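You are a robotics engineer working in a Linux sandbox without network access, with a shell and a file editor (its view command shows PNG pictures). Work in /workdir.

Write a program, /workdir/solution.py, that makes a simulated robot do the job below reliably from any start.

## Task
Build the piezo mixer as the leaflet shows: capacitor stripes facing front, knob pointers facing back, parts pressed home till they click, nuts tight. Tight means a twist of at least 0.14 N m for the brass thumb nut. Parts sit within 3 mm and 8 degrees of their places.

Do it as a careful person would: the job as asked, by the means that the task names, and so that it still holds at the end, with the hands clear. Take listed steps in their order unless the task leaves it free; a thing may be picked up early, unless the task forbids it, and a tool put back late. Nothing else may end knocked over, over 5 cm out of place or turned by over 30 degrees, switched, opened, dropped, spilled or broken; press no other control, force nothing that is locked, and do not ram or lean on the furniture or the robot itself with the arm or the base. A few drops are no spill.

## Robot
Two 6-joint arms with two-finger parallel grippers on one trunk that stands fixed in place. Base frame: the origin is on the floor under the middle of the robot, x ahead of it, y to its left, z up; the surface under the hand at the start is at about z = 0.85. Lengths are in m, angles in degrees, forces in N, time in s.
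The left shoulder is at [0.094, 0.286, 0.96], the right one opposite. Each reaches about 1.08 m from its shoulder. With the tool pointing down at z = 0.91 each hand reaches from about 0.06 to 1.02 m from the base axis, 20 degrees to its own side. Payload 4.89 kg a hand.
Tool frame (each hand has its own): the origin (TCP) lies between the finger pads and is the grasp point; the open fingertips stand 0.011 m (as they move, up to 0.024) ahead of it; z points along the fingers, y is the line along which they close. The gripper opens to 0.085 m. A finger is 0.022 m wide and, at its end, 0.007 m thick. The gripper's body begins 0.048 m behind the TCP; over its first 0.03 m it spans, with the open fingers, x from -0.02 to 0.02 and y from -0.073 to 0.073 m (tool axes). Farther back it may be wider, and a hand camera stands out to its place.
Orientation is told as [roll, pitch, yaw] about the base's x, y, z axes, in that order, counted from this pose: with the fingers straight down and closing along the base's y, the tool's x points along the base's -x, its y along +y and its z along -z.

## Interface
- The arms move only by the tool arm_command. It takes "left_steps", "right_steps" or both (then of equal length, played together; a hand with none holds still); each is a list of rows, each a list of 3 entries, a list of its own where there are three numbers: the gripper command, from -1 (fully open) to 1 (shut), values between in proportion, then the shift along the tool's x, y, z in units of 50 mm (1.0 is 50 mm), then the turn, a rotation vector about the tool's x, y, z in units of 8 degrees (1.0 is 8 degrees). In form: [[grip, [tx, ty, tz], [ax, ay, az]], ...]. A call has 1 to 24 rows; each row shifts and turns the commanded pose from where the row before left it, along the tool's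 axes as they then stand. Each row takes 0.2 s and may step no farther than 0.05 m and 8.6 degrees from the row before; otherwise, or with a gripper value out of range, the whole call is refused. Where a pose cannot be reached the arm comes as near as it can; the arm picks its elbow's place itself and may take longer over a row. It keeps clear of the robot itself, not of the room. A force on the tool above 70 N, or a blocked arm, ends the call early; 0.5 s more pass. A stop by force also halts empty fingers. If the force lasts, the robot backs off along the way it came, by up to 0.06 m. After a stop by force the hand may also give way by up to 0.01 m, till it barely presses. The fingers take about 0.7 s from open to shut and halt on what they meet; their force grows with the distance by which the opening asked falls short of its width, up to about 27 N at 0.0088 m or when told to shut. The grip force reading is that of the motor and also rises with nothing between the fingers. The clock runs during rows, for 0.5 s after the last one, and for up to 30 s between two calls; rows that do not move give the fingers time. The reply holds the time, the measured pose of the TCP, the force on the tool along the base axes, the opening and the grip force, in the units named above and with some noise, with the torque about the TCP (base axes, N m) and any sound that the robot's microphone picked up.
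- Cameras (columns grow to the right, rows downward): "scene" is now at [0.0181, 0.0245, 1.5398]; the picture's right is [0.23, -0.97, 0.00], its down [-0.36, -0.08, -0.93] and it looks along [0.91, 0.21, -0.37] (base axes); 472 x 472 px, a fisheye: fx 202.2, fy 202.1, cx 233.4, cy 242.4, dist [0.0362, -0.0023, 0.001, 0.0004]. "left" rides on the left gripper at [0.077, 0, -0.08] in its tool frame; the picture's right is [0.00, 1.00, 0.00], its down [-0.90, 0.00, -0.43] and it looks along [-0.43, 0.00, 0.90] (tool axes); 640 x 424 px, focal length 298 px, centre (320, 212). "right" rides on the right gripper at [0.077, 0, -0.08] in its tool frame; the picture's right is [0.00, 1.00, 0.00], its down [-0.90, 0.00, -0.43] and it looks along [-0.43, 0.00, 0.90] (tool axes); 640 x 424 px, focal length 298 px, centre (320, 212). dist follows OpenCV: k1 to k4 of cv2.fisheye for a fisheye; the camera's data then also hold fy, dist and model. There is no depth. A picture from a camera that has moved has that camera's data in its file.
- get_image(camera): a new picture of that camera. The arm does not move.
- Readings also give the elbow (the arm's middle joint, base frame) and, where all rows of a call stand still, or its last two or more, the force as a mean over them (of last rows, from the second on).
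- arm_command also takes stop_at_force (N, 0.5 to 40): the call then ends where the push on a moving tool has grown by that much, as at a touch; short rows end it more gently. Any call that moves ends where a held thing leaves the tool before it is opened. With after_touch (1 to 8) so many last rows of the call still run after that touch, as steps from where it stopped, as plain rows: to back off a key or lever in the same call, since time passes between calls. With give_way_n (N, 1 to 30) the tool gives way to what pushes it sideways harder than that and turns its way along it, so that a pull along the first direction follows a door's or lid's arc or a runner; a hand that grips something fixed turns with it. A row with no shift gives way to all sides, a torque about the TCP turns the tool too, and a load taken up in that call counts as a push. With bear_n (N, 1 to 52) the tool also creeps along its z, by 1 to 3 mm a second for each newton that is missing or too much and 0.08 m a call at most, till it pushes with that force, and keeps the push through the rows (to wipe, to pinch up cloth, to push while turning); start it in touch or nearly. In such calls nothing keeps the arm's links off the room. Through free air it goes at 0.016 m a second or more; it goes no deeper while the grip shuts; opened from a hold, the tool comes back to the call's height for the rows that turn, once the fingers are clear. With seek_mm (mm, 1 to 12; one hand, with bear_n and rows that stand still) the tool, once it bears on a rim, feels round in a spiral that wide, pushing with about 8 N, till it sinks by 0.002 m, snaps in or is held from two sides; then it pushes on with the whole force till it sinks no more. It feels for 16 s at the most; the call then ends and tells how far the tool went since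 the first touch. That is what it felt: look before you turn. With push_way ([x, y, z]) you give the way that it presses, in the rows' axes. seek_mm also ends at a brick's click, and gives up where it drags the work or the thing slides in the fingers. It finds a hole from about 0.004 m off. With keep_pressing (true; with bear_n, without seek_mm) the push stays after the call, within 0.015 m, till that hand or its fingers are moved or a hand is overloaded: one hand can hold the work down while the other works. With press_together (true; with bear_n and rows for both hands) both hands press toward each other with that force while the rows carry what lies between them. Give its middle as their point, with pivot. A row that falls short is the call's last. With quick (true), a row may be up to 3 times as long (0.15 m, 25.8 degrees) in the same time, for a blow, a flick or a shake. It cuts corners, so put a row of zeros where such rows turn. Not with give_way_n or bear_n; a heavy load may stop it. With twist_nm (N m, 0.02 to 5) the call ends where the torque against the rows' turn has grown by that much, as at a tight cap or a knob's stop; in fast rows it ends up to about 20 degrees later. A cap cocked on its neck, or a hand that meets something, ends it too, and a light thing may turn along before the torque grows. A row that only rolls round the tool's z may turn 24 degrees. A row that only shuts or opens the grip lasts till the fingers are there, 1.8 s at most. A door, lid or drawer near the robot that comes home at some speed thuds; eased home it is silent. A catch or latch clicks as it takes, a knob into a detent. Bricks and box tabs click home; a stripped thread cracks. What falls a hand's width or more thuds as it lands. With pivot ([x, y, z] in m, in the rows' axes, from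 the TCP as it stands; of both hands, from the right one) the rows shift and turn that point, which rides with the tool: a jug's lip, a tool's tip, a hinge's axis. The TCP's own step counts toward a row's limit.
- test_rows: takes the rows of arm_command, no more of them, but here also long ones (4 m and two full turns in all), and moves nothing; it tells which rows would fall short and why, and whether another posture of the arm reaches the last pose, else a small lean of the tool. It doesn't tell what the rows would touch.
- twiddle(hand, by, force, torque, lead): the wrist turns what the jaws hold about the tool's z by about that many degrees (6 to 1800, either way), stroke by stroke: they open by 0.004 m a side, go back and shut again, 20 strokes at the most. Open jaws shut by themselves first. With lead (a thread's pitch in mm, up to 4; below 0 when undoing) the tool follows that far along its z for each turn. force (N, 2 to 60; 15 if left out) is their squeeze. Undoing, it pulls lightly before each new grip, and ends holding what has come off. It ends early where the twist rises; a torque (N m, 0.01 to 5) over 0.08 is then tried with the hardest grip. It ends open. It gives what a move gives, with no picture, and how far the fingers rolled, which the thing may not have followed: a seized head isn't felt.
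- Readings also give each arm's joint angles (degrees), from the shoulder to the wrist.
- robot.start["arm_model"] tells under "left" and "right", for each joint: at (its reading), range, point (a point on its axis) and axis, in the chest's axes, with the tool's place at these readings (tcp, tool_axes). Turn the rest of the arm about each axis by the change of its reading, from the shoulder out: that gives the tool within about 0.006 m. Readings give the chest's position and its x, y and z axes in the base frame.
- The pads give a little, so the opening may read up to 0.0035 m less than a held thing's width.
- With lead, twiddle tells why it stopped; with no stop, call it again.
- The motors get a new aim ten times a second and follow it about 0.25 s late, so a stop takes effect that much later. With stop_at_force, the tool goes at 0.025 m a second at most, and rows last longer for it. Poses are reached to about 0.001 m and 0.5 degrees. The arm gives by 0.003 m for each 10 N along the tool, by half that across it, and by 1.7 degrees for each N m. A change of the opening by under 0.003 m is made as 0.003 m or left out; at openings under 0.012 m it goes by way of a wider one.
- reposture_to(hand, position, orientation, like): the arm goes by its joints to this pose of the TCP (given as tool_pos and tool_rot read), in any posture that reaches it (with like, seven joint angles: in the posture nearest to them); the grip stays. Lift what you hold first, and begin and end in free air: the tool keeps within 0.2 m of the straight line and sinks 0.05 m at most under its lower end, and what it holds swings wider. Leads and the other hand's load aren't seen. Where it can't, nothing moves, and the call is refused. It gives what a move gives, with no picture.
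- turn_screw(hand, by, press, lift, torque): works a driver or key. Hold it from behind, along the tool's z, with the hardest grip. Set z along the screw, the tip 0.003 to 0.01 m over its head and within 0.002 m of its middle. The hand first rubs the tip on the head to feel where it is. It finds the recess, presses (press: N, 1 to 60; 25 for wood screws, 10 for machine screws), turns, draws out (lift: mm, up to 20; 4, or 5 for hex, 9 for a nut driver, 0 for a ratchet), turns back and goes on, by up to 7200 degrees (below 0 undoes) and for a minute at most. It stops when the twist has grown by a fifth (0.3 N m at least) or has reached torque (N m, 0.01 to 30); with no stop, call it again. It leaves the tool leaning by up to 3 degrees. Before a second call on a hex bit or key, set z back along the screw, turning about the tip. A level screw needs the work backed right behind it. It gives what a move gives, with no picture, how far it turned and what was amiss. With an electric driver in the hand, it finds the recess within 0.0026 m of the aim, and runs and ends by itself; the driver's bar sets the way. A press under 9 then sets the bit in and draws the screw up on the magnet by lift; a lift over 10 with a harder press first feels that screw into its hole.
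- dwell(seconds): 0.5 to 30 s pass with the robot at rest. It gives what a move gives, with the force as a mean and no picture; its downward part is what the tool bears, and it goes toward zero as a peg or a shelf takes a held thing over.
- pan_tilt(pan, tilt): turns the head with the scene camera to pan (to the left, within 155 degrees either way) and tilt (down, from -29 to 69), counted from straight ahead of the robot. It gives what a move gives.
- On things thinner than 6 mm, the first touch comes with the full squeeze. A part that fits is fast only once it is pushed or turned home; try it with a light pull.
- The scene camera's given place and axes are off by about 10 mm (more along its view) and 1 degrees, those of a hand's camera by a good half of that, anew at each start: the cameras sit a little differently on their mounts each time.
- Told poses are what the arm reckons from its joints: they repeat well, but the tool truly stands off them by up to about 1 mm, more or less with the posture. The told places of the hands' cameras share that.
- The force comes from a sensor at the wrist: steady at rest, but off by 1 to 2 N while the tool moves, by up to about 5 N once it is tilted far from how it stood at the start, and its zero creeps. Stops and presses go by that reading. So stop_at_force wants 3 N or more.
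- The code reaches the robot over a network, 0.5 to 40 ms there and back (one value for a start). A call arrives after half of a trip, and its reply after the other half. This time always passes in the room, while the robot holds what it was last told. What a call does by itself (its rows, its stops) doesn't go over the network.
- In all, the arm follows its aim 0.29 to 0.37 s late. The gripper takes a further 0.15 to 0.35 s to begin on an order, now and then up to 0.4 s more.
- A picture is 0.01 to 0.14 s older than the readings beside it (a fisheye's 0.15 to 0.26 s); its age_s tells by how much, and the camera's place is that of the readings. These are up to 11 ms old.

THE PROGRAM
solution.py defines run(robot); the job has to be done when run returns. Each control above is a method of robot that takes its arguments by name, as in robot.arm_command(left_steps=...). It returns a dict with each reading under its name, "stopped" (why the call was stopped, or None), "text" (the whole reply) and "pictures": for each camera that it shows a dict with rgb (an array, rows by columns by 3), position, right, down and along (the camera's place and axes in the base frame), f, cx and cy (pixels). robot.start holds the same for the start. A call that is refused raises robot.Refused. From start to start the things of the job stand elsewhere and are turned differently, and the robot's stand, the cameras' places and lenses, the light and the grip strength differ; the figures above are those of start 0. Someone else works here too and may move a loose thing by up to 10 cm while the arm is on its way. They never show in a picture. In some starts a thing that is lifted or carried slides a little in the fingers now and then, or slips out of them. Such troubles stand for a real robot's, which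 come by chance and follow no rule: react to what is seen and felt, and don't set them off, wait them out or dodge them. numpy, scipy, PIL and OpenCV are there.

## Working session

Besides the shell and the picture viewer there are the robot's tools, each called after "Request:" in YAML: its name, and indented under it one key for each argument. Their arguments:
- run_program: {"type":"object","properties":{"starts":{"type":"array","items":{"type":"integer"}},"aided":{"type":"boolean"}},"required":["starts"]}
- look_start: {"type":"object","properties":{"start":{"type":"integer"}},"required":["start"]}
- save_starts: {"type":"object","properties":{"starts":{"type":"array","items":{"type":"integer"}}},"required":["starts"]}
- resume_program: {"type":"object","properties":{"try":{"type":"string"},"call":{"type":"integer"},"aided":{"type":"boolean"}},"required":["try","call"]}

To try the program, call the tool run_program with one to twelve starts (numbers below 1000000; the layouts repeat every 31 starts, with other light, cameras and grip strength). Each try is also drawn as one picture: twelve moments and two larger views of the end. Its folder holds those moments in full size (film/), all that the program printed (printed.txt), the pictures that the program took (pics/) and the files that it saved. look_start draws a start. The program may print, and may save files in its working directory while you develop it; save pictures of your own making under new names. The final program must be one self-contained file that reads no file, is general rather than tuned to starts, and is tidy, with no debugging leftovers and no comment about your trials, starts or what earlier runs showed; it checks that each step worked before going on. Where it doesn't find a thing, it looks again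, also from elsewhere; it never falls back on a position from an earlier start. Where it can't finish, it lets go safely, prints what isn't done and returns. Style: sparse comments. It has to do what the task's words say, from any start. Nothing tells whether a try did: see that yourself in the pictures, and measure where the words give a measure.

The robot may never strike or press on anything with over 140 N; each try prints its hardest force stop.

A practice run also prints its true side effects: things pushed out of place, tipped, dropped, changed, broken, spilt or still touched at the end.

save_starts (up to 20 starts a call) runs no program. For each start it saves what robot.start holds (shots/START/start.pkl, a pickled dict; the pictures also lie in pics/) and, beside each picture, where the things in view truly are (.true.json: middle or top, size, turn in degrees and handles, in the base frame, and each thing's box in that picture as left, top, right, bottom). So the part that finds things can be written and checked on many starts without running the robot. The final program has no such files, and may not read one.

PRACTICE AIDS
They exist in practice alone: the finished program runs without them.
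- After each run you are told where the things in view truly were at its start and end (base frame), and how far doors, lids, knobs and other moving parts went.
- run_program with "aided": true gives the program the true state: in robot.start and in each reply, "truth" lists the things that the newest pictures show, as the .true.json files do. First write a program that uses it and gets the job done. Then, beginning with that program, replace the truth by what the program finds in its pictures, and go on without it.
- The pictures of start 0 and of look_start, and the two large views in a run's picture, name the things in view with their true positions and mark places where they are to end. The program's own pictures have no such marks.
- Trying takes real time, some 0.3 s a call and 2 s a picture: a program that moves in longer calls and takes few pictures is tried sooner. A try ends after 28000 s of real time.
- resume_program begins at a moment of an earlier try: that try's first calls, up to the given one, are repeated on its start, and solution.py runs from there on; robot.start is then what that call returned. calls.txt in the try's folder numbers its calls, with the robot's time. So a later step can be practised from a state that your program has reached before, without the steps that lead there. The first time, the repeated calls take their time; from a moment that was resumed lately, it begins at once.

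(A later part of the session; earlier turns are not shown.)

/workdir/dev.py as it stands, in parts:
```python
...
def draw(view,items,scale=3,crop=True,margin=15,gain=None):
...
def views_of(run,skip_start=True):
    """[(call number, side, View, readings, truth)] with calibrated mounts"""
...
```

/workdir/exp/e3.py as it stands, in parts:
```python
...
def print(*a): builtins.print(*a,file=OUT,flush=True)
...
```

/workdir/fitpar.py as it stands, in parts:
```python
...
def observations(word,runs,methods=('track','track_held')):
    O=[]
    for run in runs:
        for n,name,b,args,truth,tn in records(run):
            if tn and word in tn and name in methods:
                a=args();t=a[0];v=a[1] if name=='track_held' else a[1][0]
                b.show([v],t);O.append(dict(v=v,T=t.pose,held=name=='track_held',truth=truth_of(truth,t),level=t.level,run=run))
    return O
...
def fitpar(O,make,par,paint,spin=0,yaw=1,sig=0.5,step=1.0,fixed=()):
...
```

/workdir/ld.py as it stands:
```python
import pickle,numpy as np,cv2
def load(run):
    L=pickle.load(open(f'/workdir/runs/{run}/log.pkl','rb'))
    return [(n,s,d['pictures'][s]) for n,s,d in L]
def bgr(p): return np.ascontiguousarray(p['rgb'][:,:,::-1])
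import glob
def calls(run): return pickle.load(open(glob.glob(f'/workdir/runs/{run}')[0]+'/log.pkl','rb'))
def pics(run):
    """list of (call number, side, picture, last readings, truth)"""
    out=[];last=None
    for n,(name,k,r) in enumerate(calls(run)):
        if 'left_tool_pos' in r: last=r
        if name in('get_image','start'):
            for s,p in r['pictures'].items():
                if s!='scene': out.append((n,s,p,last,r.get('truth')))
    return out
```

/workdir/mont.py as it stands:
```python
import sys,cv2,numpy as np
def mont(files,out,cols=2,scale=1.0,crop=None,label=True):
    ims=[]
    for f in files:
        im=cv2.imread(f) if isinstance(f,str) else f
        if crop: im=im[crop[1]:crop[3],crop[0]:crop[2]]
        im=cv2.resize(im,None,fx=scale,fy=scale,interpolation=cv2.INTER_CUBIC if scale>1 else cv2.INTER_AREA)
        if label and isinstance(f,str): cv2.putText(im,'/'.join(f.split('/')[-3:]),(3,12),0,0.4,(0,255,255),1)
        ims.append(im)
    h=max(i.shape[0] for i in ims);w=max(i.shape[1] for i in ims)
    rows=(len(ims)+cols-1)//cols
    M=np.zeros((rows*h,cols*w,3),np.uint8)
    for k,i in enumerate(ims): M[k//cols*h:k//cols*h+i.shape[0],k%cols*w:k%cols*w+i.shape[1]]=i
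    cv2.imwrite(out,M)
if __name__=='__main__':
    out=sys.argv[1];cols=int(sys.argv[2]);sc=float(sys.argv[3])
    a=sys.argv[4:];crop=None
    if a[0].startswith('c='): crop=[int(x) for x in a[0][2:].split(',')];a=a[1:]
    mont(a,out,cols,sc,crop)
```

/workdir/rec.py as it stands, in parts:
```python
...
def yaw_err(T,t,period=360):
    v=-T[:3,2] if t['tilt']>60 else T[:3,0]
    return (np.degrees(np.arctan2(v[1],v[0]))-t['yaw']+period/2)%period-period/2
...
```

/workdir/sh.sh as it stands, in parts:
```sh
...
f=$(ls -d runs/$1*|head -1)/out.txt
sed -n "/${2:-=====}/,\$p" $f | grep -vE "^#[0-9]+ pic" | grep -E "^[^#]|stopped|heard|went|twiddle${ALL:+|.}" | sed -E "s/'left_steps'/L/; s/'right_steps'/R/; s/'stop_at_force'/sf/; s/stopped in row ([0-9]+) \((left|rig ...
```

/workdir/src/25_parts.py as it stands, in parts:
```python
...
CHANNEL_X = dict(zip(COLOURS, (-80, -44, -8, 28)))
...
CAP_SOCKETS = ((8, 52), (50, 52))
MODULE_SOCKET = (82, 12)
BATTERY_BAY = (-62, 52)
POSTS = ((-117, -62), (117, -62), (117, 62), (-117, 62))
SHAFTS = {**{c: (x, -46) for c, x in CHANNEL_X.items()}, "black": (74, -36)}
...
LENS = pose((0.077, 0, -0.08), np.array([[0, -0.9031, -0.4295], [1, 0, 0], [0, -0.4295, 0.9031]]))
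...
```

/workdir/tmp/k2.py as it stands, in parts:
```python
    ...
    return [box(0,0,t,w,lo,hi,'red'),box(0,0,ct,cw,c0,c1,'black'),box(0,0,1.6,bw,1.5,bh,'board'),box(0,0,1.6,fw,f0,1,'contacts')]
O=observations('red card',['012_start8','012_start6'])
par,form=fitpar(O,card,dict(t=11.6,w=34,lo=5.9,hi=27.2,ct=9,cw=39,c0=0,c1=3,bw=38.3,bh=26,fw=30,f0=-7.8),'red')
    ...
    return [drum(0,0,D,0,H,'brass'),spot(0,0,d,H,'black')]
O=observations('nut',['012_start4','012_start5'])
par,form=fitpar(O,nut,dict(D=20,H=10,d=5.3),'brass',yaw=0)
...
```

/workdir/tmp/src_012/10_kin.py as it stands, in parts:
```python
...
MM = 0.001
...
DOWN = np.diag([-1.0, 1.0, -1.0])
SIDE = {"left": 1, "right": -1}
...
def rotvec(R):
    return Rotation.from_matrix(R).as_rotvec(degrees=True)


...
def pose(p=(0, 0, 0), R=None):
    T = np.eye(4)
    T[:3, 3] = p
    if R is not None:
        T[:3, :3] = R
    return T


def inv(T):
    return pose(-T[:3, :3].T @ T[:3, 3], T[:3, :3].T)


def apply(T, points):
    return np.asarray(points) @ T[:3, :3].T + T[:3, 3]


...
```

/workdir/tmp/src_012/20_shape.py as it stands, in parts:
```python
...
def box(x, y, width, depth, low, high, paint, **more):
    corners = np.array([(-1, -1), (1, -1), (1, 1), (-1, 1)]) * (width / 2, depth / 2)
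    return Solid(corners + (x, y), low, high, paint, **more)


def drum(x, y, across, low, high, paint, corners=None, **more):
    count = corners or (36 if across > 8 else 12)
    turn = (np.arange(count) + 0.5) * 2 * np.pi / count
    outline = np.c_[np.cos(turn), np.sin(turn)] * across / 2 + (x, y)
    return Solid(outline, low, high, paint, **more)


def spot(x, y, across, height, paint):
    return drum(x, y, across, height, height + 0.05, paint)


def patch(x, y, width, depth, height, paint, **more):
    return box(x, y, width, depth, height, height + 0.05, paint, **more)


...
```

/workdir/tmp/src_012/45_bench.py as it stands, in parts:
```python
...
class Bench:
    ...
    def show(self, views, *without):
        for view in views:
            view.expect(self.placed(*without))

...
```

View /workdir/tmp/a.png

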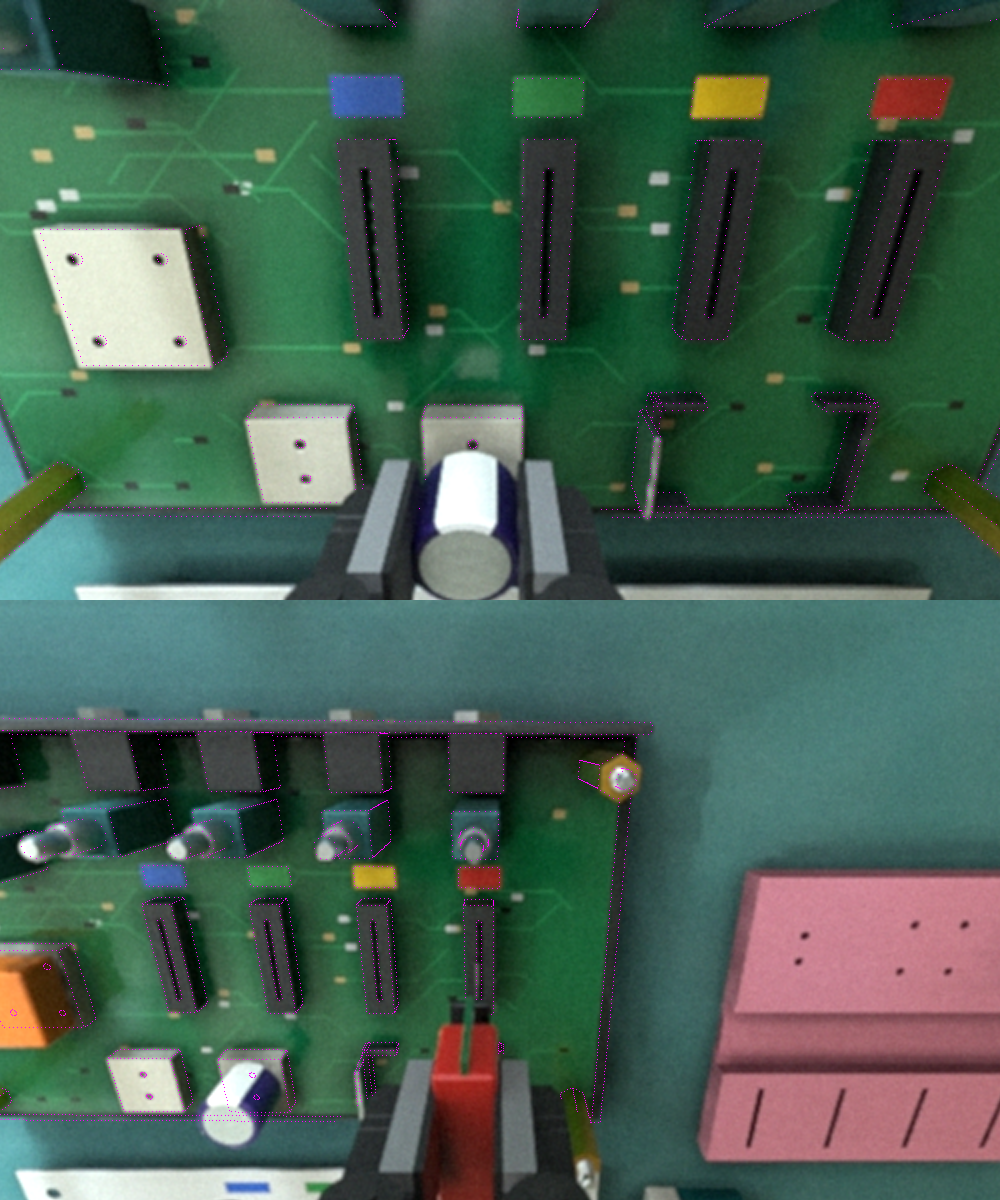

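```bash
cd /workdir && export OMP_NUM_THREADS=1 PYTHONPATH=/workdir:$PYTHONPATH && cat > tmp/k3.py <<'EOF'
from fitpar import *
O=[o for o in observations('chassis',['012_start8','012_start6','011_start6'])][::2]
def make(B,base,wall,S,SL,P,ST,SH,pot,col,jack,bay,plate,sw,slw,sll,bx,by,postd,cw,ly):
    solids = [box(0, 0, 260, 150, 0, base, "black"), box(0, 0, bx, by, base, B, "board"), box(0, -73.5, 260, 3, base, wall, "black")]
    for colour, x in CHANNEL_X.items():
        solids += [box(x, 0, slw, sll, B, SL, "black"), patch(x, ly, 14, 7, B, colour), patch(x, 0, 1.8, 30, SL, "black")]
    for x, y in CAP_SOCKETS:
        solids += [box(x, y, cw, cw, B, S, "white")]
        solids += [spot(x, y + dy, 2.3, S, "black") for dy in (-5, 5)]
    x, y = MODULE_SOCKET
    solids += [box(x, y, sw, sw, B, S, "white")]
    solids += [spot(x + dx, y + dy, 2.3, S, "black") for dx in (-9, 9) for dy in (-9, 9)]
    x, y = BATTERY_BAY
    for end in (-1, 1):
        solids += [box(x + 25.8 * end, y, 2, 31, B, bay, "black")]
        solids += [box(x + 20 * end, y + dy, 12, 2, B, bay, "black") for dy in (-14.6, 14.6)]
    solids += [box(x + 27.6, y, 1.4, 22, B, plate, "steel")]
    for x, y in POSTS:
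        solids += [drum(x, y, postd, B, P, "brass", 6), drum(x, y, 4.5, P, ST, "steel")]
    for x, y in SHAFTS.values():
        solids += [box(x, y, 13, 13, B, pot, "teal"), drum(x, y, 8, pot, col, "steel"), drum(x, y, 5.8, col, SH, "steel"), box(x, -64, 16, 16, B, jack, "black")]
    return solids
par,form=fitpar(O,make,dict(B=17.5,base=15.5,wall=36,S=25.5,SL=27,P=60,ST=71,SH=73.5,pot=49.5,col=62,jack=33.5,bay=24.5,plate=33.5,sw=30,slw=10,sll=40,bx=252,by=142,postd=11,cw=24,ly=-27.5),'board',sig=1.5,step=2)
print(np.array([np.r_[(o['T'][:2,3]-o['truth']['centre'][:2])/MM,yaw_err(o['T'],o['truth'])] for o in O]).round(1).T)
EOF
time python tmp/k3.py 2>&1 | sed 's/np.float64//g; s/[()]//g'
```

```text
{'B': 17.56, 0.04, 'base': 14.05, 0.04, 'wall': 34.83, 0.06, 'S': 25.14, 0.05, 'SL': 26.08, 0.04, 'P': 59.4, 0.06, 'ST': 70.91, 0.09, 'SH': 72.89, 0.07, 'pot': 48.99, 0.06, 'col': 61.59, 0.05, 'jack': 33.18, 0.05, 'bay': 24.02, 0.07, 'plate': 33.11, 0.13, 'sw': 30.5, 0.06, 'slw': 10.26, 0.03, 'sll': 39.99, 0.07, 'bx': 249.95, 0.07, 'by': 141.41, 0.11, 'postd': 10.97, 0.03, 'cw': 24.23, 0.05, 'ly': -27.46, 0.04}
found [0.58 0.54 0.45 0.53 0.5  0.47 0.73 0.72 0.65 0.71 0.69 0.63 0.69 0.39 0.22 0.11 0.1  0.11 0.11 0.21 0.21 0.21 0.21 0.12 0.13 0.12 0.12 0.2  0.2  0.19 0.2
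 0.2  0.2  0.2  0.2  0.12 0.12 0.13 0.13]
[[-1.7 -2.  -0.6 -2.4 -1.8 -1.1  0.1 -0.   0.2 -0.6 -0.8 -0.7  0.2  0.8  0.6 -0.9 -1.2 -1.1 -1.3  0.1  0.1  0.  -0.1 -1.5 -1.9 -1.4 -2.2  0.  -0.3  0.4  0.4
  -0.1  0.5 -0.1 -0.3 -1.6 -1.8 -2.2 -1.9]
 [-0.6 -0.7 -0.7 -0.3 -0.5 -0.6  0.2  0.3  0.4  1.9  0.7  0.8  0.3  0.6  0.4  1.9 -2.2  0.4  2.  -0.3 -0.5 -0.1  0.5  1.9 -0.1 -0.3 -0.5  0.6  0.5 -0.4 -0.6
   0.6 -0.5  0.3  0.5 -0.6 -0.1 -0.6 -0.2]
 [-0.2 -0.5 -0.5 -0.5 -0.5 -0.6 -0.6 -0.5 -0.6  0.3  0.3  0.3 -0.6 -0.3 -0.2  0.8 -0.1 -1.2  0.1  0.1  0.1  0.2  0.6 -0.1  0.2  0.3 -0.4  0.1  0.1  0.1 -0.2
   0.1 -0.3  0.1  0.1 -0.3 -0.2 -0.3 -0.1]]
real	1m38.596s
user	1m37.778s
sys	0m0.779s
```

```bash
cd /workdir && export OMP_NUM_THREADS=1 PYTHONPATH=/workdir:$PYTHONPATH && sed -i "s/,'011_start6'\])\]\[::2\]/])][::2]/; s/bx, by, base, B/bx, by, B-1.6, B/" tmp/k3.py && time python tmp/k3.py 2>&1 | sed 's/np.float64//g; s/[()]//g' | head -2; cat > tmp/k4.py <<'EOF'
from fitpar import *
O=observations('panel',['012_start4','012_start5'])
def make(L,W,lo,T,bl,bw,by,bh,fl,fw,hp,hs,ll,lw,ly):
    solids = [box(0, 0, L, W, lo, T, "grey"), box(0, by, bl, bw, T, bh, "black"), patch(0, by, fl, fw, bh, "cream")]
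    solids += [spot(x, y, hp, T, "black") for x, y in POSTS]
    solids += [spot(x, y, hs, T, "black") for x, y in SHAFTS.values()]
    return solids + [patch(x, ly, ll, lw, T, colour) for colour, x in CHANNEL_X.items()]
for o in O: o['level']=False
par,form=fitpar(O,make,dict(L=260.5,W=150.3,lo=.4,T=2,bl=52,bw=29.4,by=6.5,bh=21.7,fl=47,fw=25,hp=6,hs=10.6,ll=20,lw=6,ly=-66),'grey',sig=1,step=2,fixed=('T',))
print([(o['T'][2,3]+.002-o['truth']['centre'][2])*1000 for o in O])
ims=[draw(o['v'],[(form.shape,o['T'])],2,crop=False)[:700:,140:1140] for o in O[1:5:3]]
show(ims,1)
EOF
python tmp/k4.py 2>&1 | sed 's/np.float64//g; s/[()]//g'
```

```text
{'B': 17.53, 0.04, 'base': 13.99, 0.05, 'wall': 35.02, 0.15, 'S': 25.11, 0.05, 'SL': 26.07, 0.04, 'P': 59.2, 0.07, 'ST': 70.93, 0.15, 'SH': 72.85, 0.09, 'pot': 48.96, 0.06, 'col': 61.59, 0.08, 'jack': 33.24, 0.06, 'bay': 24.01, 0.07, 'plate': 33.09, 0.13, 'sw': 30.5, 0.06, 'slw': 10.26, 0.04, 'sll': 39.94, 0.07, 'bx': 250.01, 0.08, 'by': 140.4, 0.07, 'postd': 10.88, 0.04, 'cw': 24.24, 0.06, 'ly': -27.47, 0.04}
found [0.59 0.56 0.46 0.54 0.5  0.46 0.75 0.74 0.65 0.72 0.7  0.64]
{'L': 260.21, 0.09, 'W': 150.05, 0.04, 'lo': 0.4, 1.0, 'bl': 53.04, 0.06, 'bw': 29.9, 0.08, 'by': 6.03, 0.05, 'bh': 21.6, 0.07, 'fl': 48.35, 0.07, 'fw': 26.36, 0.06, 'hp': 6.04, 0.12, 'hs': 10.68, 0.03, 'll': 20.03, 0.09, 'lw': 6.14, 0.03, 'ly': -65.84, 0.02}
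found [0.96 0.95 0.89 0.86 0.86 0.94 0.94 0.88 0.88 0.88]
[-8.791686639352147, -9.088897685244234, -8.616534393336316, -9.087444474401018, -9.021703964003812, -8.68525064073211, -8.719912648277983, -8.59952856394608, -8.980531313676487, -9.017393255636886]
real	0m51.976s
user	0m51.669s
sys	0m0.233s
```

```bash
cd /workdir && export OMP_NUM_THREADS=1 PYTHONPATH=/workdir:$PYTHONPATH && python - <<'EOF'
from dev import *
for run in ('012_start5','012_start8'):
    rows=[]
    for n,s,v,last,t in views_of(run):
        tool=pose(last[s+'_tool_pos'],Rotation.from_euler('xyz',last[s+'_tool_rot'],degrees=True).as_matrix()@DOWN)
        d=inv(tool)@v.told@inv(LENS);rows.append(np.r_[n,d[:3,3]/MM,rotvec(d[:3,:3])])
    rows=np.array(rows);print(np.median(rows[:,1:],0),np.abs(rows[:,1:]).mean(0));print(rows[np.argsort(-np.abs(rows[:,1:4]).max(1))[:8]])
C=calls('012_start5');print({k:v for k,v in C[189][2].items() if k not in('pictures','truth')},{k:v for k,v in C[189][2]['pictures']['right'].items() if k!='rgb'})
EOF
sed -n 283,289p runs/012_start5/out.txt | cut -c1-200
```

```text
[ 0.36  0.08  0.51 -0.01 -0.06 -0.04] [0.72 0.69 0.49 0.03 0.07 0.04]
[[152.     0.18   1.89  -0.2   -0.02  -0.03  -0.  ]
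 [100.    -1.82   0.56  -0.4   -0.02  -0.17  -0.08]
 [106.    -1.76   0.32   0.28   0.    -0.04  -0.07]
 [102.    -1.59   0.32  -0.29  -0.    -0.07  -0.05]
 [189.     0.7   -1.4   -0.39   0.04   0.    -0.04]
 [179.    -1.19   1.33   0.12  -0.01  -0.13  -0.02]
 [201.     1.32  -0.74  -0.14   0.     0.01  -0.05]
 [  2.    -1.13   1.32  -0.11  -0.03  -0.04  -0.05]]
[ 0.55 -0.52  0.79 -0.   -0.01  0.01] [0.72 0.71 0.69 0.03 0.04 0.03]
[[ 97.    -0.5   -2.15  -0.5    0.03  -0.04  -0.01]
 [  2.    -0.13   1.9    0.07  -0.05   0.01   0.02]
 [  6.    -0.34   1.89  -0.01  -0.02   0.05   0.02]
 [154.    -1.78  -1.05  -0.13  -0.02  -0.12   0.06]
 [  4.    -0.62   1.74   0.01   0.02  -0.01   0.03]
 [ 99.     0.07  -1.73  -0.24   0.04  -0.13  -0.03]
 [103.    -0.69  -1.7   -0.38  -0.    -0.09  -0.  ]
 [161.    -1.49  -0.64   1.1   -0.06  -0.06   0.04]]
{'stopped': None, 'text': 'taken', 'taken': '', 'real': 0.874842643737793} {'position': array([0.71, 0.08, 1.04]), 'right': array([-0.06, -1.  , -0.01]), 'down': array([-0.8 ,  0.04,  0.59]), 'along': array([-0.59,  0.04, -0.8 ]), 'f': 297.8, 'cx': 320.0, 'cy': 212.0, 'age_s': 0.09}
  held black knob [ 0.3  0.4  0.   0.  -0.   0. ] f0.64 l1.87 E[1.5 1.3 0.1] tilt 0/0 yaw 0.1
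  SLID black knob [ 1.6  0.7 -1.4  0.2  0.6  0.9] f0.77 l1.85 E[0.  1.6 1.3] tilt 1/0 yaw -0.7
#186 t396.5 r2.8  {'right_steps': 4} p[0.8736, -0.0201, 0.9732] F[-0.2, 0.2, 0.3] w28.1 g25.8
#187 t402.0 r9.3  {'right_steps': 24} p[0.674, 0.0735, 0.9723] F[0.4, -0.4, 0.6] w28.1 g26.2
#188 t403.9 r3.1  {'right_steps': 6} p[0.6181, 0.0857, 0.9727] F[0.7, 0.6, 0.7] w28.1 g25.9
#189 pic right r0.9
  held black knob [-0.1 -0.1 -0.  -0.   0.  -0. ] f0.32 l1.37 E[ 0.3 -0.5  0.9] tilt 0/1 yaw -0.3
```

```bash
cd /workdir && export OMP_NUM_THREADS=1 PYTHONPATH=/workdir:$PYTHONPATH && python - <<'EOF'
from dev import *
for run in ('012_start4','012_start5','012_start6','012_start8'):
  for side in SIDE:
    rows=[]
    for n,s,p,last,t in pics(run):
        if s!=side: continue
        tool=pose(last[s+'_tool_pos'],Rotation.from_euler('xyz',last[s+'_tool_rot'],degrees=True).as_matrix()@DOWN)
        d=p['position']-apply(tool,LENS[:3,3]);rows.append(np.r_[n,d/MM,(tool[:3,:3].T).ravel()])
    rows=np.array(rows);A=np.concatenate([np.c_[np.eye(3),r[4:].reshape(3,3).T] for r in rows]);b=rows[:,1:4].ravel()
    x=np.linalg.lstsq(A,b,rcond=None)[0]
    print(run,side,len(rows),'first',rows[0,1:4],'mean',rows[:,1:4].mean(0),'std',rows[:,1:4].std(0),'base/tool',x,'res',(A@x-b).std().round(2))
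EOF
```

```text
012_start4 left 28 first [ 0.8   0.43 -1.  ] mean [ 0.87  0.56 -0.92] std [0.15 0.16 0.17] base/tool [ 0.9   0.59 -1.23 -0.03 -0.06 -0.31] res 0.16
012_start4 right 10 first [-0.7 -2.1  0.2] mean [-0.47 -1.82  0.18] std [0.22 0.16 0.15] base/tool [-0.49 -1.83  1.77  0.04  0.02  1.59] res 0.17
012_start5 left 25 first [-1.1 -0.2 -1.1] mean [-0.8  -0.23 -0.77] std [0.19 0.18 0.2 ] base/tool [-0.86 -0.22 -1.42 -0.12  0.02 -0.65] res 0.18
012_start5 right 16 first [1.04 1.24 0.23] mean [0.97 1.19 0.03] std [0.16 0.15 0.17] base/tool [ 0.95  1.19  0.42 -0.03 -0.02  0.39] res 0.16
012_start6 left 38 first [ 0.4 -0.9 -0.6] mean [ 0.12 -0.64 -0.62] std [0.18 0.17 0.16] base/tool [ 0.11 -0.63 -0.6  -0.09 -0.02  0.04] res 0.16
012_start6 right 18 first [-0.8  0.9 -0.2] mean [-0.78  0.88  0.05] std [0.16 0.12 0.18] base/tool [-0.82  0.77  0.07 -0.12  0.09  0.05] res 0.14
012_start8 left 43 first [-0.8  -0.83 -1.  ] mean [-0.62 -0.58 -0.85] std [0.18 0.18 0.18] base/tool [-0.75 -0.54 -0.91 -0.15 -0.06 -0.03] res 0.18
012_start8 right 12 first [0.4 1.8 0.2] mean [0.33 1.82 0.12] std [0.22 0.15 0.13] base/tool [ 0.33  1.8   0.17 -0.03  0.01  0.06] res 0.17
```

```bash
cd /workdir && export OMP_NUM_THREADS=1 PYTHONPATH=/workdir:$PYTHONPATH && grep -n "told\|\.mount\|View(" src/*.py *.py exp/logged.py | cut -c1-170; cat src/10_kin.py | sed -n 1,124p; cat src/55_grasp.py
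```

```text
src/30_fit.py:29:        self.told = pose(picture["position"], Rotation.from_matrix(axes).as_matrix())
src/30_fit.py:30:        self.mount = mount
src/30_fit.py:42:        return self.told @ self.mount
src/30_fit.py:185:    tool = view.told @ inv(LENS)
src/45_bench.py:151:        form, axes = thing.form, (view.told @ inv(LENS))[:3, :3]
src/60_arm.py:6:        self.grip, self.mount, self.tint = -1.0, np.eye(4), None
src/60_arm.py:81:        view = View(picture, self.mount, self.tint)
src/60_arm.py:82:        view.hands, self.tint = [(finger_shape(round(self.opening / MM)), view.told @ inv(LENS))], view.tint
src/60_arm.py:88:        view = View(self.robot.start["pictures"][self.side], np.eye(4), np.ones(3))
src/60_arm.py:89:        view.mount = rough_mount(view, tips)
src/60_arm.py:90:        tool = view.told @ inv(LENS)
src/60_arm.py:92:        self.mount = inv(view.told) @ tool @ inv(seen) @ view.camera
rec.py:15:                v=View(C[a[1]][2]['pictures'][a[2]],a[3],a[4]);v.hands=a[5];v.n=a[1];v.side=a[2];return v
solution.py:499:        self.told = pose(picture["position"], Rotation.from_matrix(axes).as_matrix())
solution.py:500:        self.mount = mount
solution.py:512:        return self.told @ self.mount
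solution.py:655:    tool = view.told @ inv(LENS)
solution.py:986:        form, axes = thing.form, (view.told @ inv(LENS))[:3, :3]
solution.py:1237:        self.grip, self.mount, self.tint = -1.0, np.eye(4), None
solution.py:1312:        view = View(picture, self.mount, self.tint)
solution.py:1313:        view.hands, self.tint = [(finger_shape(round(self.opening / MM)), view.told @ inv(LENS))], view.tint
solution.py:1319:        view = View(self.robot.start["pictures"][self.side], np.eye(4), np.ones(3))
solution.py:1320:        view.mount = rough_mount(view, tips)
solution.py:1321:        tool = view.told @ inv(LENS)
solution.py:1323:        self.mount = inv(view.told) @ tool @ inv(seen) @ view.camera
solution.py:2007:            return ("view", a.n, a.side, a.mount, a.tint, list(a.hands))
exp/logged.py:102:            return ("view", a.n, a.side, a.mount, a.tint, list(a.hands))
import copy
import functools
import itertools
import math

import cv2
import numpy as np
from scipy.optimize import linear_sum_assignment
from scipy.spatial.transform import Rotation

MM = 0.001
TABLE = 0.85
EX, EY, EZ = np.eye(3)
DOWN = np.diag([-1.0, 1.0, -1.0])
SIDE = {"left": 1, "right": -1}
JOINT_LOW = np.array([-165, -90, 10, 15, 20, -171])
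JOINT_HIGH = np.array([165, 107, 158, 240, 160, 171])


class Trouble(Exception):
    """A step didn't go as planned."""


def rot(axis, degrees):
    return cv2.Rodrigues(np.asarray(axis, float) * math.radians(degrees))[0]


def rotvec(R):
    return Rotation.from_matrix(R).as_rotvec(degrees=True)


def unit(v):
    return v / (np.linalg.norm(v, axis=-1, keepdims=True) + 1e-12)


def pose(p=(0, 0, 0), R=None):
    T = np.eye(4)
    T[:3, 3] = p
    if R is not None:
        T[:3, :3] = R
    return T


def inv(T):
    return pose(-T[:3, :3].T @ T[:3, 3], T[:3, :3].T)


def apply(T, points):
    return np.asarray(points) @ T[:3, :3].T + T[:3, 3]


def shifted(T, by):
    T = np.array(T)
    T[..., :3, 3] += by
    return T


def gap_between(A, B):
    """How far apart two poses are, in m and degrees."""
    return np.linalg.norm(A[:3, 3] - B[:3, 3]), np.linalg.norm(rotvec(A[:3, :3].T @ B[:3, :3]))


def line(A, B, step=0.04, turn=7.5):
    """Poses from A (left out) to B."""
    distance, angle = gap_between(A, B)
    count = max(1, math.ceil(distance / step), math.ceil(angle / turn))
    axis = rotvec(A[:3, :3].T @ B[:3, :3])
    return [pose(A[:3, 3] + t * (B[:3, 3] - A[:3, 3]), A[:3, :3] @ rot(axis, t)) for t in np.arange(1, count + 1) / count]


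def dot(a, b):
    return (a * b).sum(-1)


def shoulder(side):
    return np.array([0.06, 0.42 * SIDE[side], 0.96])


def joints_for(side, T):
    """Joint angles (degrees) of tool poses, and whether each lies in range."""
    s = SIDE[side]
    T = np.asarray(T).reshape(-1, 4, 4)
    x, z = T[:, :3, 0], T[:, :3, 2]
    wrist = T[:, :3, 3] - 0.242 * z - shoulder(side)
    r = np.maximum(np.hypot(wrist[:, 0], wrist[:, 1]), 0.135)
    head = np.arctan2(wrist[:, 1], wrist[:, 0]) + s * np.arcsin(0.134 / r)
    out = np.stack([np.cos(head), np.sin(head), 0 * head], 1)
    across = np.cross(EZ, out)
    link = unit(np.cross(z, across))
    a, b = dot(wrist - 0.1 * link, out), (wrist - 0.1 * link)[:, 2]
    elbow = np.arccos(np.clip((a * a + b * b - 0.425**2 - 0.392**2) / (2 * 0.425 * 0.392), -1, 1))
    lift = np.arctan2(a, b) - np.arctan2(0.392 * np.sin(elbow), 0.425 + 0.392 * np.cos(elbow))
    bend = lift + elbow + np.pi / 2 - np.arctan2(dot(link, out), link[:, 2])
    bend = (bend + 1.35) % (2 * np.pi) - 1.35
    swing = np.pi / 2 + np.arcsin(np.clip(s * dot(z, across), -1, 1))
    spin = s * np.arctan2(dot(np.cross(link, x), z), -dot(link, x))
    q = np.degrees(np.stack([-s * head, lift, elbow, bend, swing, spin], 1))
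    return q, ((q > JOINT_LOW) & (q < JOINT_HIGH)).all(1) & (r > 0.2)


def chain(side, q):
    """Tool poses and the corner points of the arm at joint angles."""
    s = SIDE[side]
    q = np.radians(np.asarray(q, float).reshape(-1, 6))
    head = -s * q[:, 0]
    out = np.stack([np.cos(head), np.sin(head), 0 * head], 1)
    across = np.cross(EZ, out)

    def leaning(angle):
        return out * np.sin(angle)[:, None] + EZ * np.cos(angle)[:, None]

    inward = -s * across
    top = shoulder(side) + 0.138 * inward
    elbow = top + 0.425 * leaning(q[:, 1])
    fore = elbow - 0.131 * inward
    fore_end = fore + 0.392 * leaning(q[:, 1] + q[:, 2])
    knee = fore_end + 0.127 * inward
    link = leaning(q[:, 1] + q[:, 2] + np.pi / 2 - q[:, 3])
    wrist = knee + 0.1 * link
    z = np.cross(across, link) * np.sin(q[:, 4:5]) + inward * np.cos(q[:, 4:5])
    x = -link * np.cos(q[:, 5:]) + s * np.cross(z, link) * np.sin(q[:, 5:])
    T = np.tile(np.eye(4), (len(q), 1, 1))
    T[:, :3] = np.stack([x, np.cross(z, x), z, wrist + 0.242 * z], -1)
    return T, np.stack([top, elbow, fore, fore_end, knee, wrist], 1)


FINGER_GAP, RELEASE_GAP = 5 * MM, 3.5 * MM


class Grasps:
    """Ways to pinch a part: tool poses in its frame, with widths and costs."""

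    def __init__(self, pinches, angles=range(0, 360, 5)):
        """angles: of the fingers about the closing axis; at 0 they lie across the part, at 90 they point down it."""
        rows = []
        for axis, width, middle, deep, cost in pinches:
            for angle in angles:
                z = rot(axis, angle) @ np.cross(axis, EZ)
                rows.append(np.r_[np.cross(axis, z), axis, z, np.r_[middle, width, deep] * MM, cost])
        rows = np.array(rows)
        self.axes, self.middle = rows[:, :9].reshape(-1, 3, 3).transpose(0, 2, 1), rows[:, 9:12]
        self.width, self.deep, self.cost = rows[:, 12], rows[:, 13:14], rows[:, 14]

    def where(self, chosen):
        some = copy.copy(self)
        vars(some).update({name: values[chosen] for name, values in vars(self).items()})
        return some

    def clear_of(self, floors):
        """Tool poses with the fingertips kept above floors (normal and height in the part's frame), and their costs."""
        x, y, z = np.moveaxis(self.axes, 2, 0)
        tip = self.middle + self.deep * z
        usable = np.ones(len(tip), bool)
        for normal, height in [*floors] * 2:
            low = tip @ normal - 11 * MM * np.abs(x @ normal) - (self.width / 2 + 12 * MM) * np.abs(y @ normal)
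            way = normal - (y @ normal)[:, None] * y
            tip = tip + way * (np.maximum(height - low, 0) / np.maximum(way @ normal, 0.1))[:, None]
            usable &= z @ normal < -0.35
        past, aside = dot(tip - self.middle, z), np.abs(dot(tip - self.middle, x))
        usable &= (past > 0) & (aside < 11 * MM)
        tools = np.tile(np.eye(4), (len(tip), 1, 1))
        tools[:, :3, :3], tools[:, :3, 3] = self.axes, tip - finger_reach(self.width)[:, None] * z
        cost = self.cost + 0.4 * np.maximum(5 - past / MM, 0) + 0.3 * np.maximum(aside / MM - 5, 0)
        return tools[usable], self.width[usable], cost[usable]


def flat_pinches(axis, width, height, deep, cost=0.0, y=0.0):
    """Pinches of two faces at a height of the part (mm), with the fingertips reaching deep past that point."""
    return [(s * axis, width, (0, y, height), deep, cost) for s in (-1, 1)]


def round_pinches(width, height, deep, cost=0.0, angles=range(0, 360, 10)):
    return [(rot(EZ, angle) @ EY, width, (0, 0, height), deep, cost) for angle in angles]


def loose_pinches(points):
    """Level pinches across a thing however it lies, given by points about its middle; skew ones cost more."""
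    axes = np.array([rot(EZ, angle) @ EY for angle in range(0, 360, 10)])
    spans = [points[np.abs(points @ np.cross(axis, EZ)) < 11 * MM] @ axis / MM for axis in axes]
    widths = np.array([np.ptp(span) for span in spans])
    skew = widths - np.min([np.roll(widths, k) for k in range(-4, 5)], 0)
    return [(axis, np.ceil(np.ptp(span)), axis * (span.min() + span.max()) / 2, 7, extra / 4)
            for axis, span, extra in zip(axes, spans, skew)]


def level_floor(at, height=TABLE):
    """A plane just over a height, in the frame of a part at a pose."""
    return at[2, :3], height + 2 * MM - at[2, 3]


def posture(side, tools, lift=0.05):
    """Joint angles at tool poses, and what each costs: infinite where it, or the way up from it, is out of reach."""
    q, fine = joints_for(side, tools)
    high, fine_high = joints_for(side, shifted(tools, lift * EZ))
    lean = np.degrees(np.arccos(np.clip(-tools[:, 2, 2], -1, 1)))
    cost = (lean / 30) ** 2 + np.maximum(30 - high[:, 2], 0) / 10 + np.maximum(np.abs(q[:, 5]) - 150, 0) / 15
    return q, np.where(fine & fine_high & (lean < 68) & (np.abs(high - q).max(1) < 45), cost, np.inf)


class Carry:
    """One hand's plan to take a part from one pose to another."""

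    def __init__(self, arm, grasp, width, end, cost):
        self.arm, self.grasp, self.width, self.end, self.cost = arm, grasp, width, end, cost
        self.loose = False


def plan_carry(arm, grasps, start, ends, floors, relief, extra=None):
    """The cheapest carry from start to any of ends, or None; extra gives further costs of grasps."""
    heights = {TABLE, round(float(relief.under(start[:3, 3], 24)), 3)}
    held, width, cost = map(np.concatenate, zip(*(grasps.clear_of([level_floor(start, h), *floors]) for h in heights)))
    if not len(held):
        return None
    q_pick, pick_cost = posture(arm.side, start @ held)
    cost = cost + pick_cost + 6 * np.abs((start @ held)[:, 2, 1]) + np.abs(q_pick[:, 5] - arm.joints[5]) / 600
    if extra:
        cost = cost + extra(held)
    usable = np.isfinite(cost) & relief.arm_clear(arm.side, q_pick)
    if not usable.any():
        return None
    held, width, cost, q_pick = held[usable], width[usable], cost[usable], q_pick[usable]
    places = (np.array(ends)[:, None] @ held).reshape(-1, 4, 4)
    of = np.tile(np.arange(len(held)), len(ends))
    q_place, place_cost = posture(arm.side, places)
    total = cost[of] + place_cost + np.abs(q_place[:, 5] - q_pick[of, 5]) / 400
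    order = np.argsort(total)[:np.isfinite(total).sum()]
    pick_room, best = np.full(len(held), -1), None
    for first in range(0, len(order), 60):
        batch = order[first:first + 60]
        if best and total[batch[0]] >= best.cost:
            break
        batch = batch[relief.arm_clear(arm.side, q_place[batch])]
        for w in np.unique(width[of[batch]]):
            some = batch[width[of[batch]] == w]
            new = np.unique(of[some][pick_room[of[some]] < 0])
            pick_room[new] = relief.room_for(start @ held[new], w + 2 * FINGER_GAP, w)
            some = some[pick_room[of[some]] > 0]
            for k, room in zip(some, relief.room_for(places[some], w + 2 * RELEASE_GAP, w)):
                price = total[k] + 1.5 * (2 - pick_room[of[k]]) + 0.7 * (2 - room)
                if room and (best is None or price < best.cost):
                    best = Carry(arm, held[of[k]], w, ends[k // len(held)], price)
    return best
```

```bash
cd /workdir && export OMP_NUM_THREADS=1 PYTHONPATH=/workdir:$PYTHONPATH && sed -n '297,320p' runs/012_start5/out.txt | cut -c1-330; cat tr.py; python tr.py 012_start5 "red level" 168 177; python tr.py 012_start5 "black" 195 202
```

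```text
#193 t409.6 r4.2  {'right_steps': 24, 'stop_at_force': 6} p[0.6175, 0.0902, 0.9582] F[1.4, 0.1, 1.4] w28.1 g25.5 right hand out of reach, approached as far as the arm can: row 5 (row 5: joint 6 at its end (1 is at the shoulder); short by 0.001 m and 7.0 degrees)
#194 t410.5 r1.5  {'right_steps': 20, 'stop_at_force': 6} p[0.6174, 0.0911, 0.958] F[1.2, 0.1, 1.1] w28.1 g26.1 right hand out of reach, approached as far as the arm can: row 1 (row 1: joint 6 at its end (1 is at the shoulder); short by 0.001 m and 7.0 degrees)
#195 t411.4 r1.6  {'right_steps': 20, 'stop_at_force': 6} p[0.617, 0.092, 0.9582] F[0.8, 0.0, 0.9] w28.1 g25.9 right hand out of reach, approached as far as the arm can: row 1 (row 1: joint 6 at its end (1 is at the shoulder); short by 0.001 m and 7.0 degrees)
#196 t412.3 r1.6  {'right_steps': 20, 'stop_at_force': 6} p[0.6168, 0.0922, 0.9582] F[0.8, 0.2, 1.4] w28.1 g25.7 right hand out of reach, approached as far as the arm can: row 1 (row 1: joint 6 at its end (1 is at the shoulder); short by 0.001 m and 7.0 degrees)
#197 t414.1 r3.1  {'right_steps': 8, 'stop_at_force': 5} p[0.617, 0.0924, 0.9531] F[0.9, 0.5, 2.2] w28.1 g26.2 stopped in row 6 (right hand): the force on the tool changed by as much as was asked; the commanded pose now lies on the row's line, as far along as the tool got
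  touched [  -0.9    3.    13.8   -1.    -1.3 -148.6]
#198 t420.3 r15.1  {'right_steps': 6, 'bear_n': 21.073999999999998, 'seek_mm': 4} p[0.6184, 0.0884, 0.9378] F[1.7, 0.2, 2.8] w28.1 g26.0 the right tool went since the first touch: [0.0012, -0.0041, -0.0152] heard: snap stopped in row 6 (right hand): it sank and bears again, or is held from two sides; the commanded pose is now th
  pressed True [   0.5   -0.9   -1.5   -0.9   -1.1 -148.5] E[ 1.2  1.  -3.5] tilt 1/0 yaw 178.6
#199 t422.0 r2.9  {'right_steps': 1} p[0.6184, 0.0884, 0.9378] F[0.9, 0.4, 1.8] w32.7 g0.1
#200 t423.9 r1.8  {'right_steps': 2, 'stop_at_force': 8} p[0.6184, 0.0884, 0.9673] F[0.6, -0.1, 0.6] w32.7 g0.1
#201 pic right r0.9
  seated black knob [-1.  -1.3  0.   0.   0.   0.5] f0.59 l0.98 3028 E[-0.   0.8 -2. ] tilt 0/0 yaw -32.4
  track chassis [-2.1 -1.2  0.  -0.   0.  -0. ] f0.56 l1.73 142567 E[-1.9  0.8  0. ] tilt 0/0 yaw 0.1
"tr.py run name from to : per call: tool, force, torque and the truth of the nearest thing of that name"
from dev import *
run,name,a,b=sys.argv[1:5];C=calls(run)
for n in range(int(a),int(b)+1):
    nm,k,r=C[n]
    if nm=='get_image': continue
    s=k.get('hand') or ('left' if 'left_steps' in k else 'right');p=np.array(r[s+'_tool_pos'])
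    c=[t for t in r.get('truth') or [] if name in t['name']];t=min(c,key=lambda t:np.linalg.norm(t['centre']-p)) if c else None
    o=','.join(f'{x[:4]}{len(y) if "steps" in x else y}' for x,y in k.items() if x not in('push_way','hand'))
    print(n,f"t{r['time']:.0f}",o,(p*1000).round(1).tolist(),f"j{r[s+'_joint angles'][-1]:.0f}",'F',r[s+'_force'],'Mz',r[s+'_torque'][2],f"w{r[s+'_gripper_width']*1000:.1f}",t and (np.round(np.array(t['centre'])*1000,1).tolist(),t['yaw'],t['tilt']),(r['stopped'] or '')[-30:],r.get('heard') or '')
168 t365 left1,stop6 [517.1, 206.2, 957.7] j-40 F [-0.5, 0.3, 0.1] Mz 0.03 w19.5 ([518.0, 205.0, 938.0], -42.0, 1)  
170 t367 left1,stop6 [517.2, 206.1, 953.1] j-39 F [0.1, 0.3, -0.2] Mz 0.01 w19.5 ([518.0, 205.0, 934.0], -42.0, 2)  
171 t370 left8,stop5 [517.1, 206.0, 941.5] j-39 F [0.4, 0.3, 0.8] Mz 0.01 w19.5 ([518.0, 205.0, 922.0], -42.0, 2) , as far along as the tool got 
172 t372 left10,bear20.992 [517.1, 205.5, 937.9] j-39 F [-2.9, 1.5, 19.4] Mz 0.03 w19.1 ([517.0, 205.0, 921.0], -48.0, 0)  snap
173 t374 left1 [517.0, 205.6, 937.8] j-39 F [0.4, -0.1, 0.0] Mz 0.01 w26.4 ([517.0, 205.0, 921.0], -48.0, 0)  
174 t376 left2,stop8 [517.4, 205.6, 959.3] j-39 F [-0.4, 0.1, -0.3] Mz -0.01 w26.4 ([517.0, 205.0, 921.0], -48.0, 0)  
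175 t377 left1 [517.3, 205.7, 970.1] j-39 F [-0.5, 0.0, -0.4] Mz -0.01 w85.1 ([517.0, 205.0, 921.0], -48.0, 0)  
177 t382 left12 [399.5, 369.0, 1350.0] j-14 F [-0.4, -0.3, -0.6] Mz -0.01 w85.1 ([517.0, 205.0, 921.0], -48.0, 0)  
195 t411 righ20,stop6 [617.0, 92.0, 958.2] j-175 F [0.8, 0.0, 0.9] Mz -0.03 w28.1 ([615.0, 90.0, 937.0], -23.0, 1)  
196 t412 righ20,stop6 [616.8, 92.2, 958.2] j-175 F [0.8, 0.2, 1.4] Mz -0.02 w28.1 ([615.0, 90.0, 937.0], -23.0, 1)  
197 t414 righ8,stop5 [617.0, 92.4, 953.1] j-175 F [0.9, 0.5, 2.2] Mz 0.01 w28.1 ([615.0, 91.0, 932.0], -23.0, 1) , as far along as the tool got 
198 t420 righ6,bear21.073999999999998,seek4 [618.4, 88.4, 937.8] j-176 F [1.7, 0.2, 2.8] Mz -0.04 w28.1 ([616.0, 87.0, 921.0], -21.0, 0) d pose is now the measured one snap
199 t422 righ1 [618.4, 88.4, 937.8] j-176 F [0.9, 0.4, 1.8] Mz -0.02 w32.7 ([616.0, 87.0, 921.0], -21.0, 0)  
200 t424 righ2,stop8 [618.4, 88.4, 967.3] j-176 F [0.6, -0.1, 0.6] Mz -0.03 w32.7 ([616.0, 87.0, 921.0], -21.0, 0)  Traceback (most recent call last):
  File "/workdir/tr.py", line 5, in <module>
    nm,k,r=C[n]
           ~^^^
IndexError: list index out of range
```

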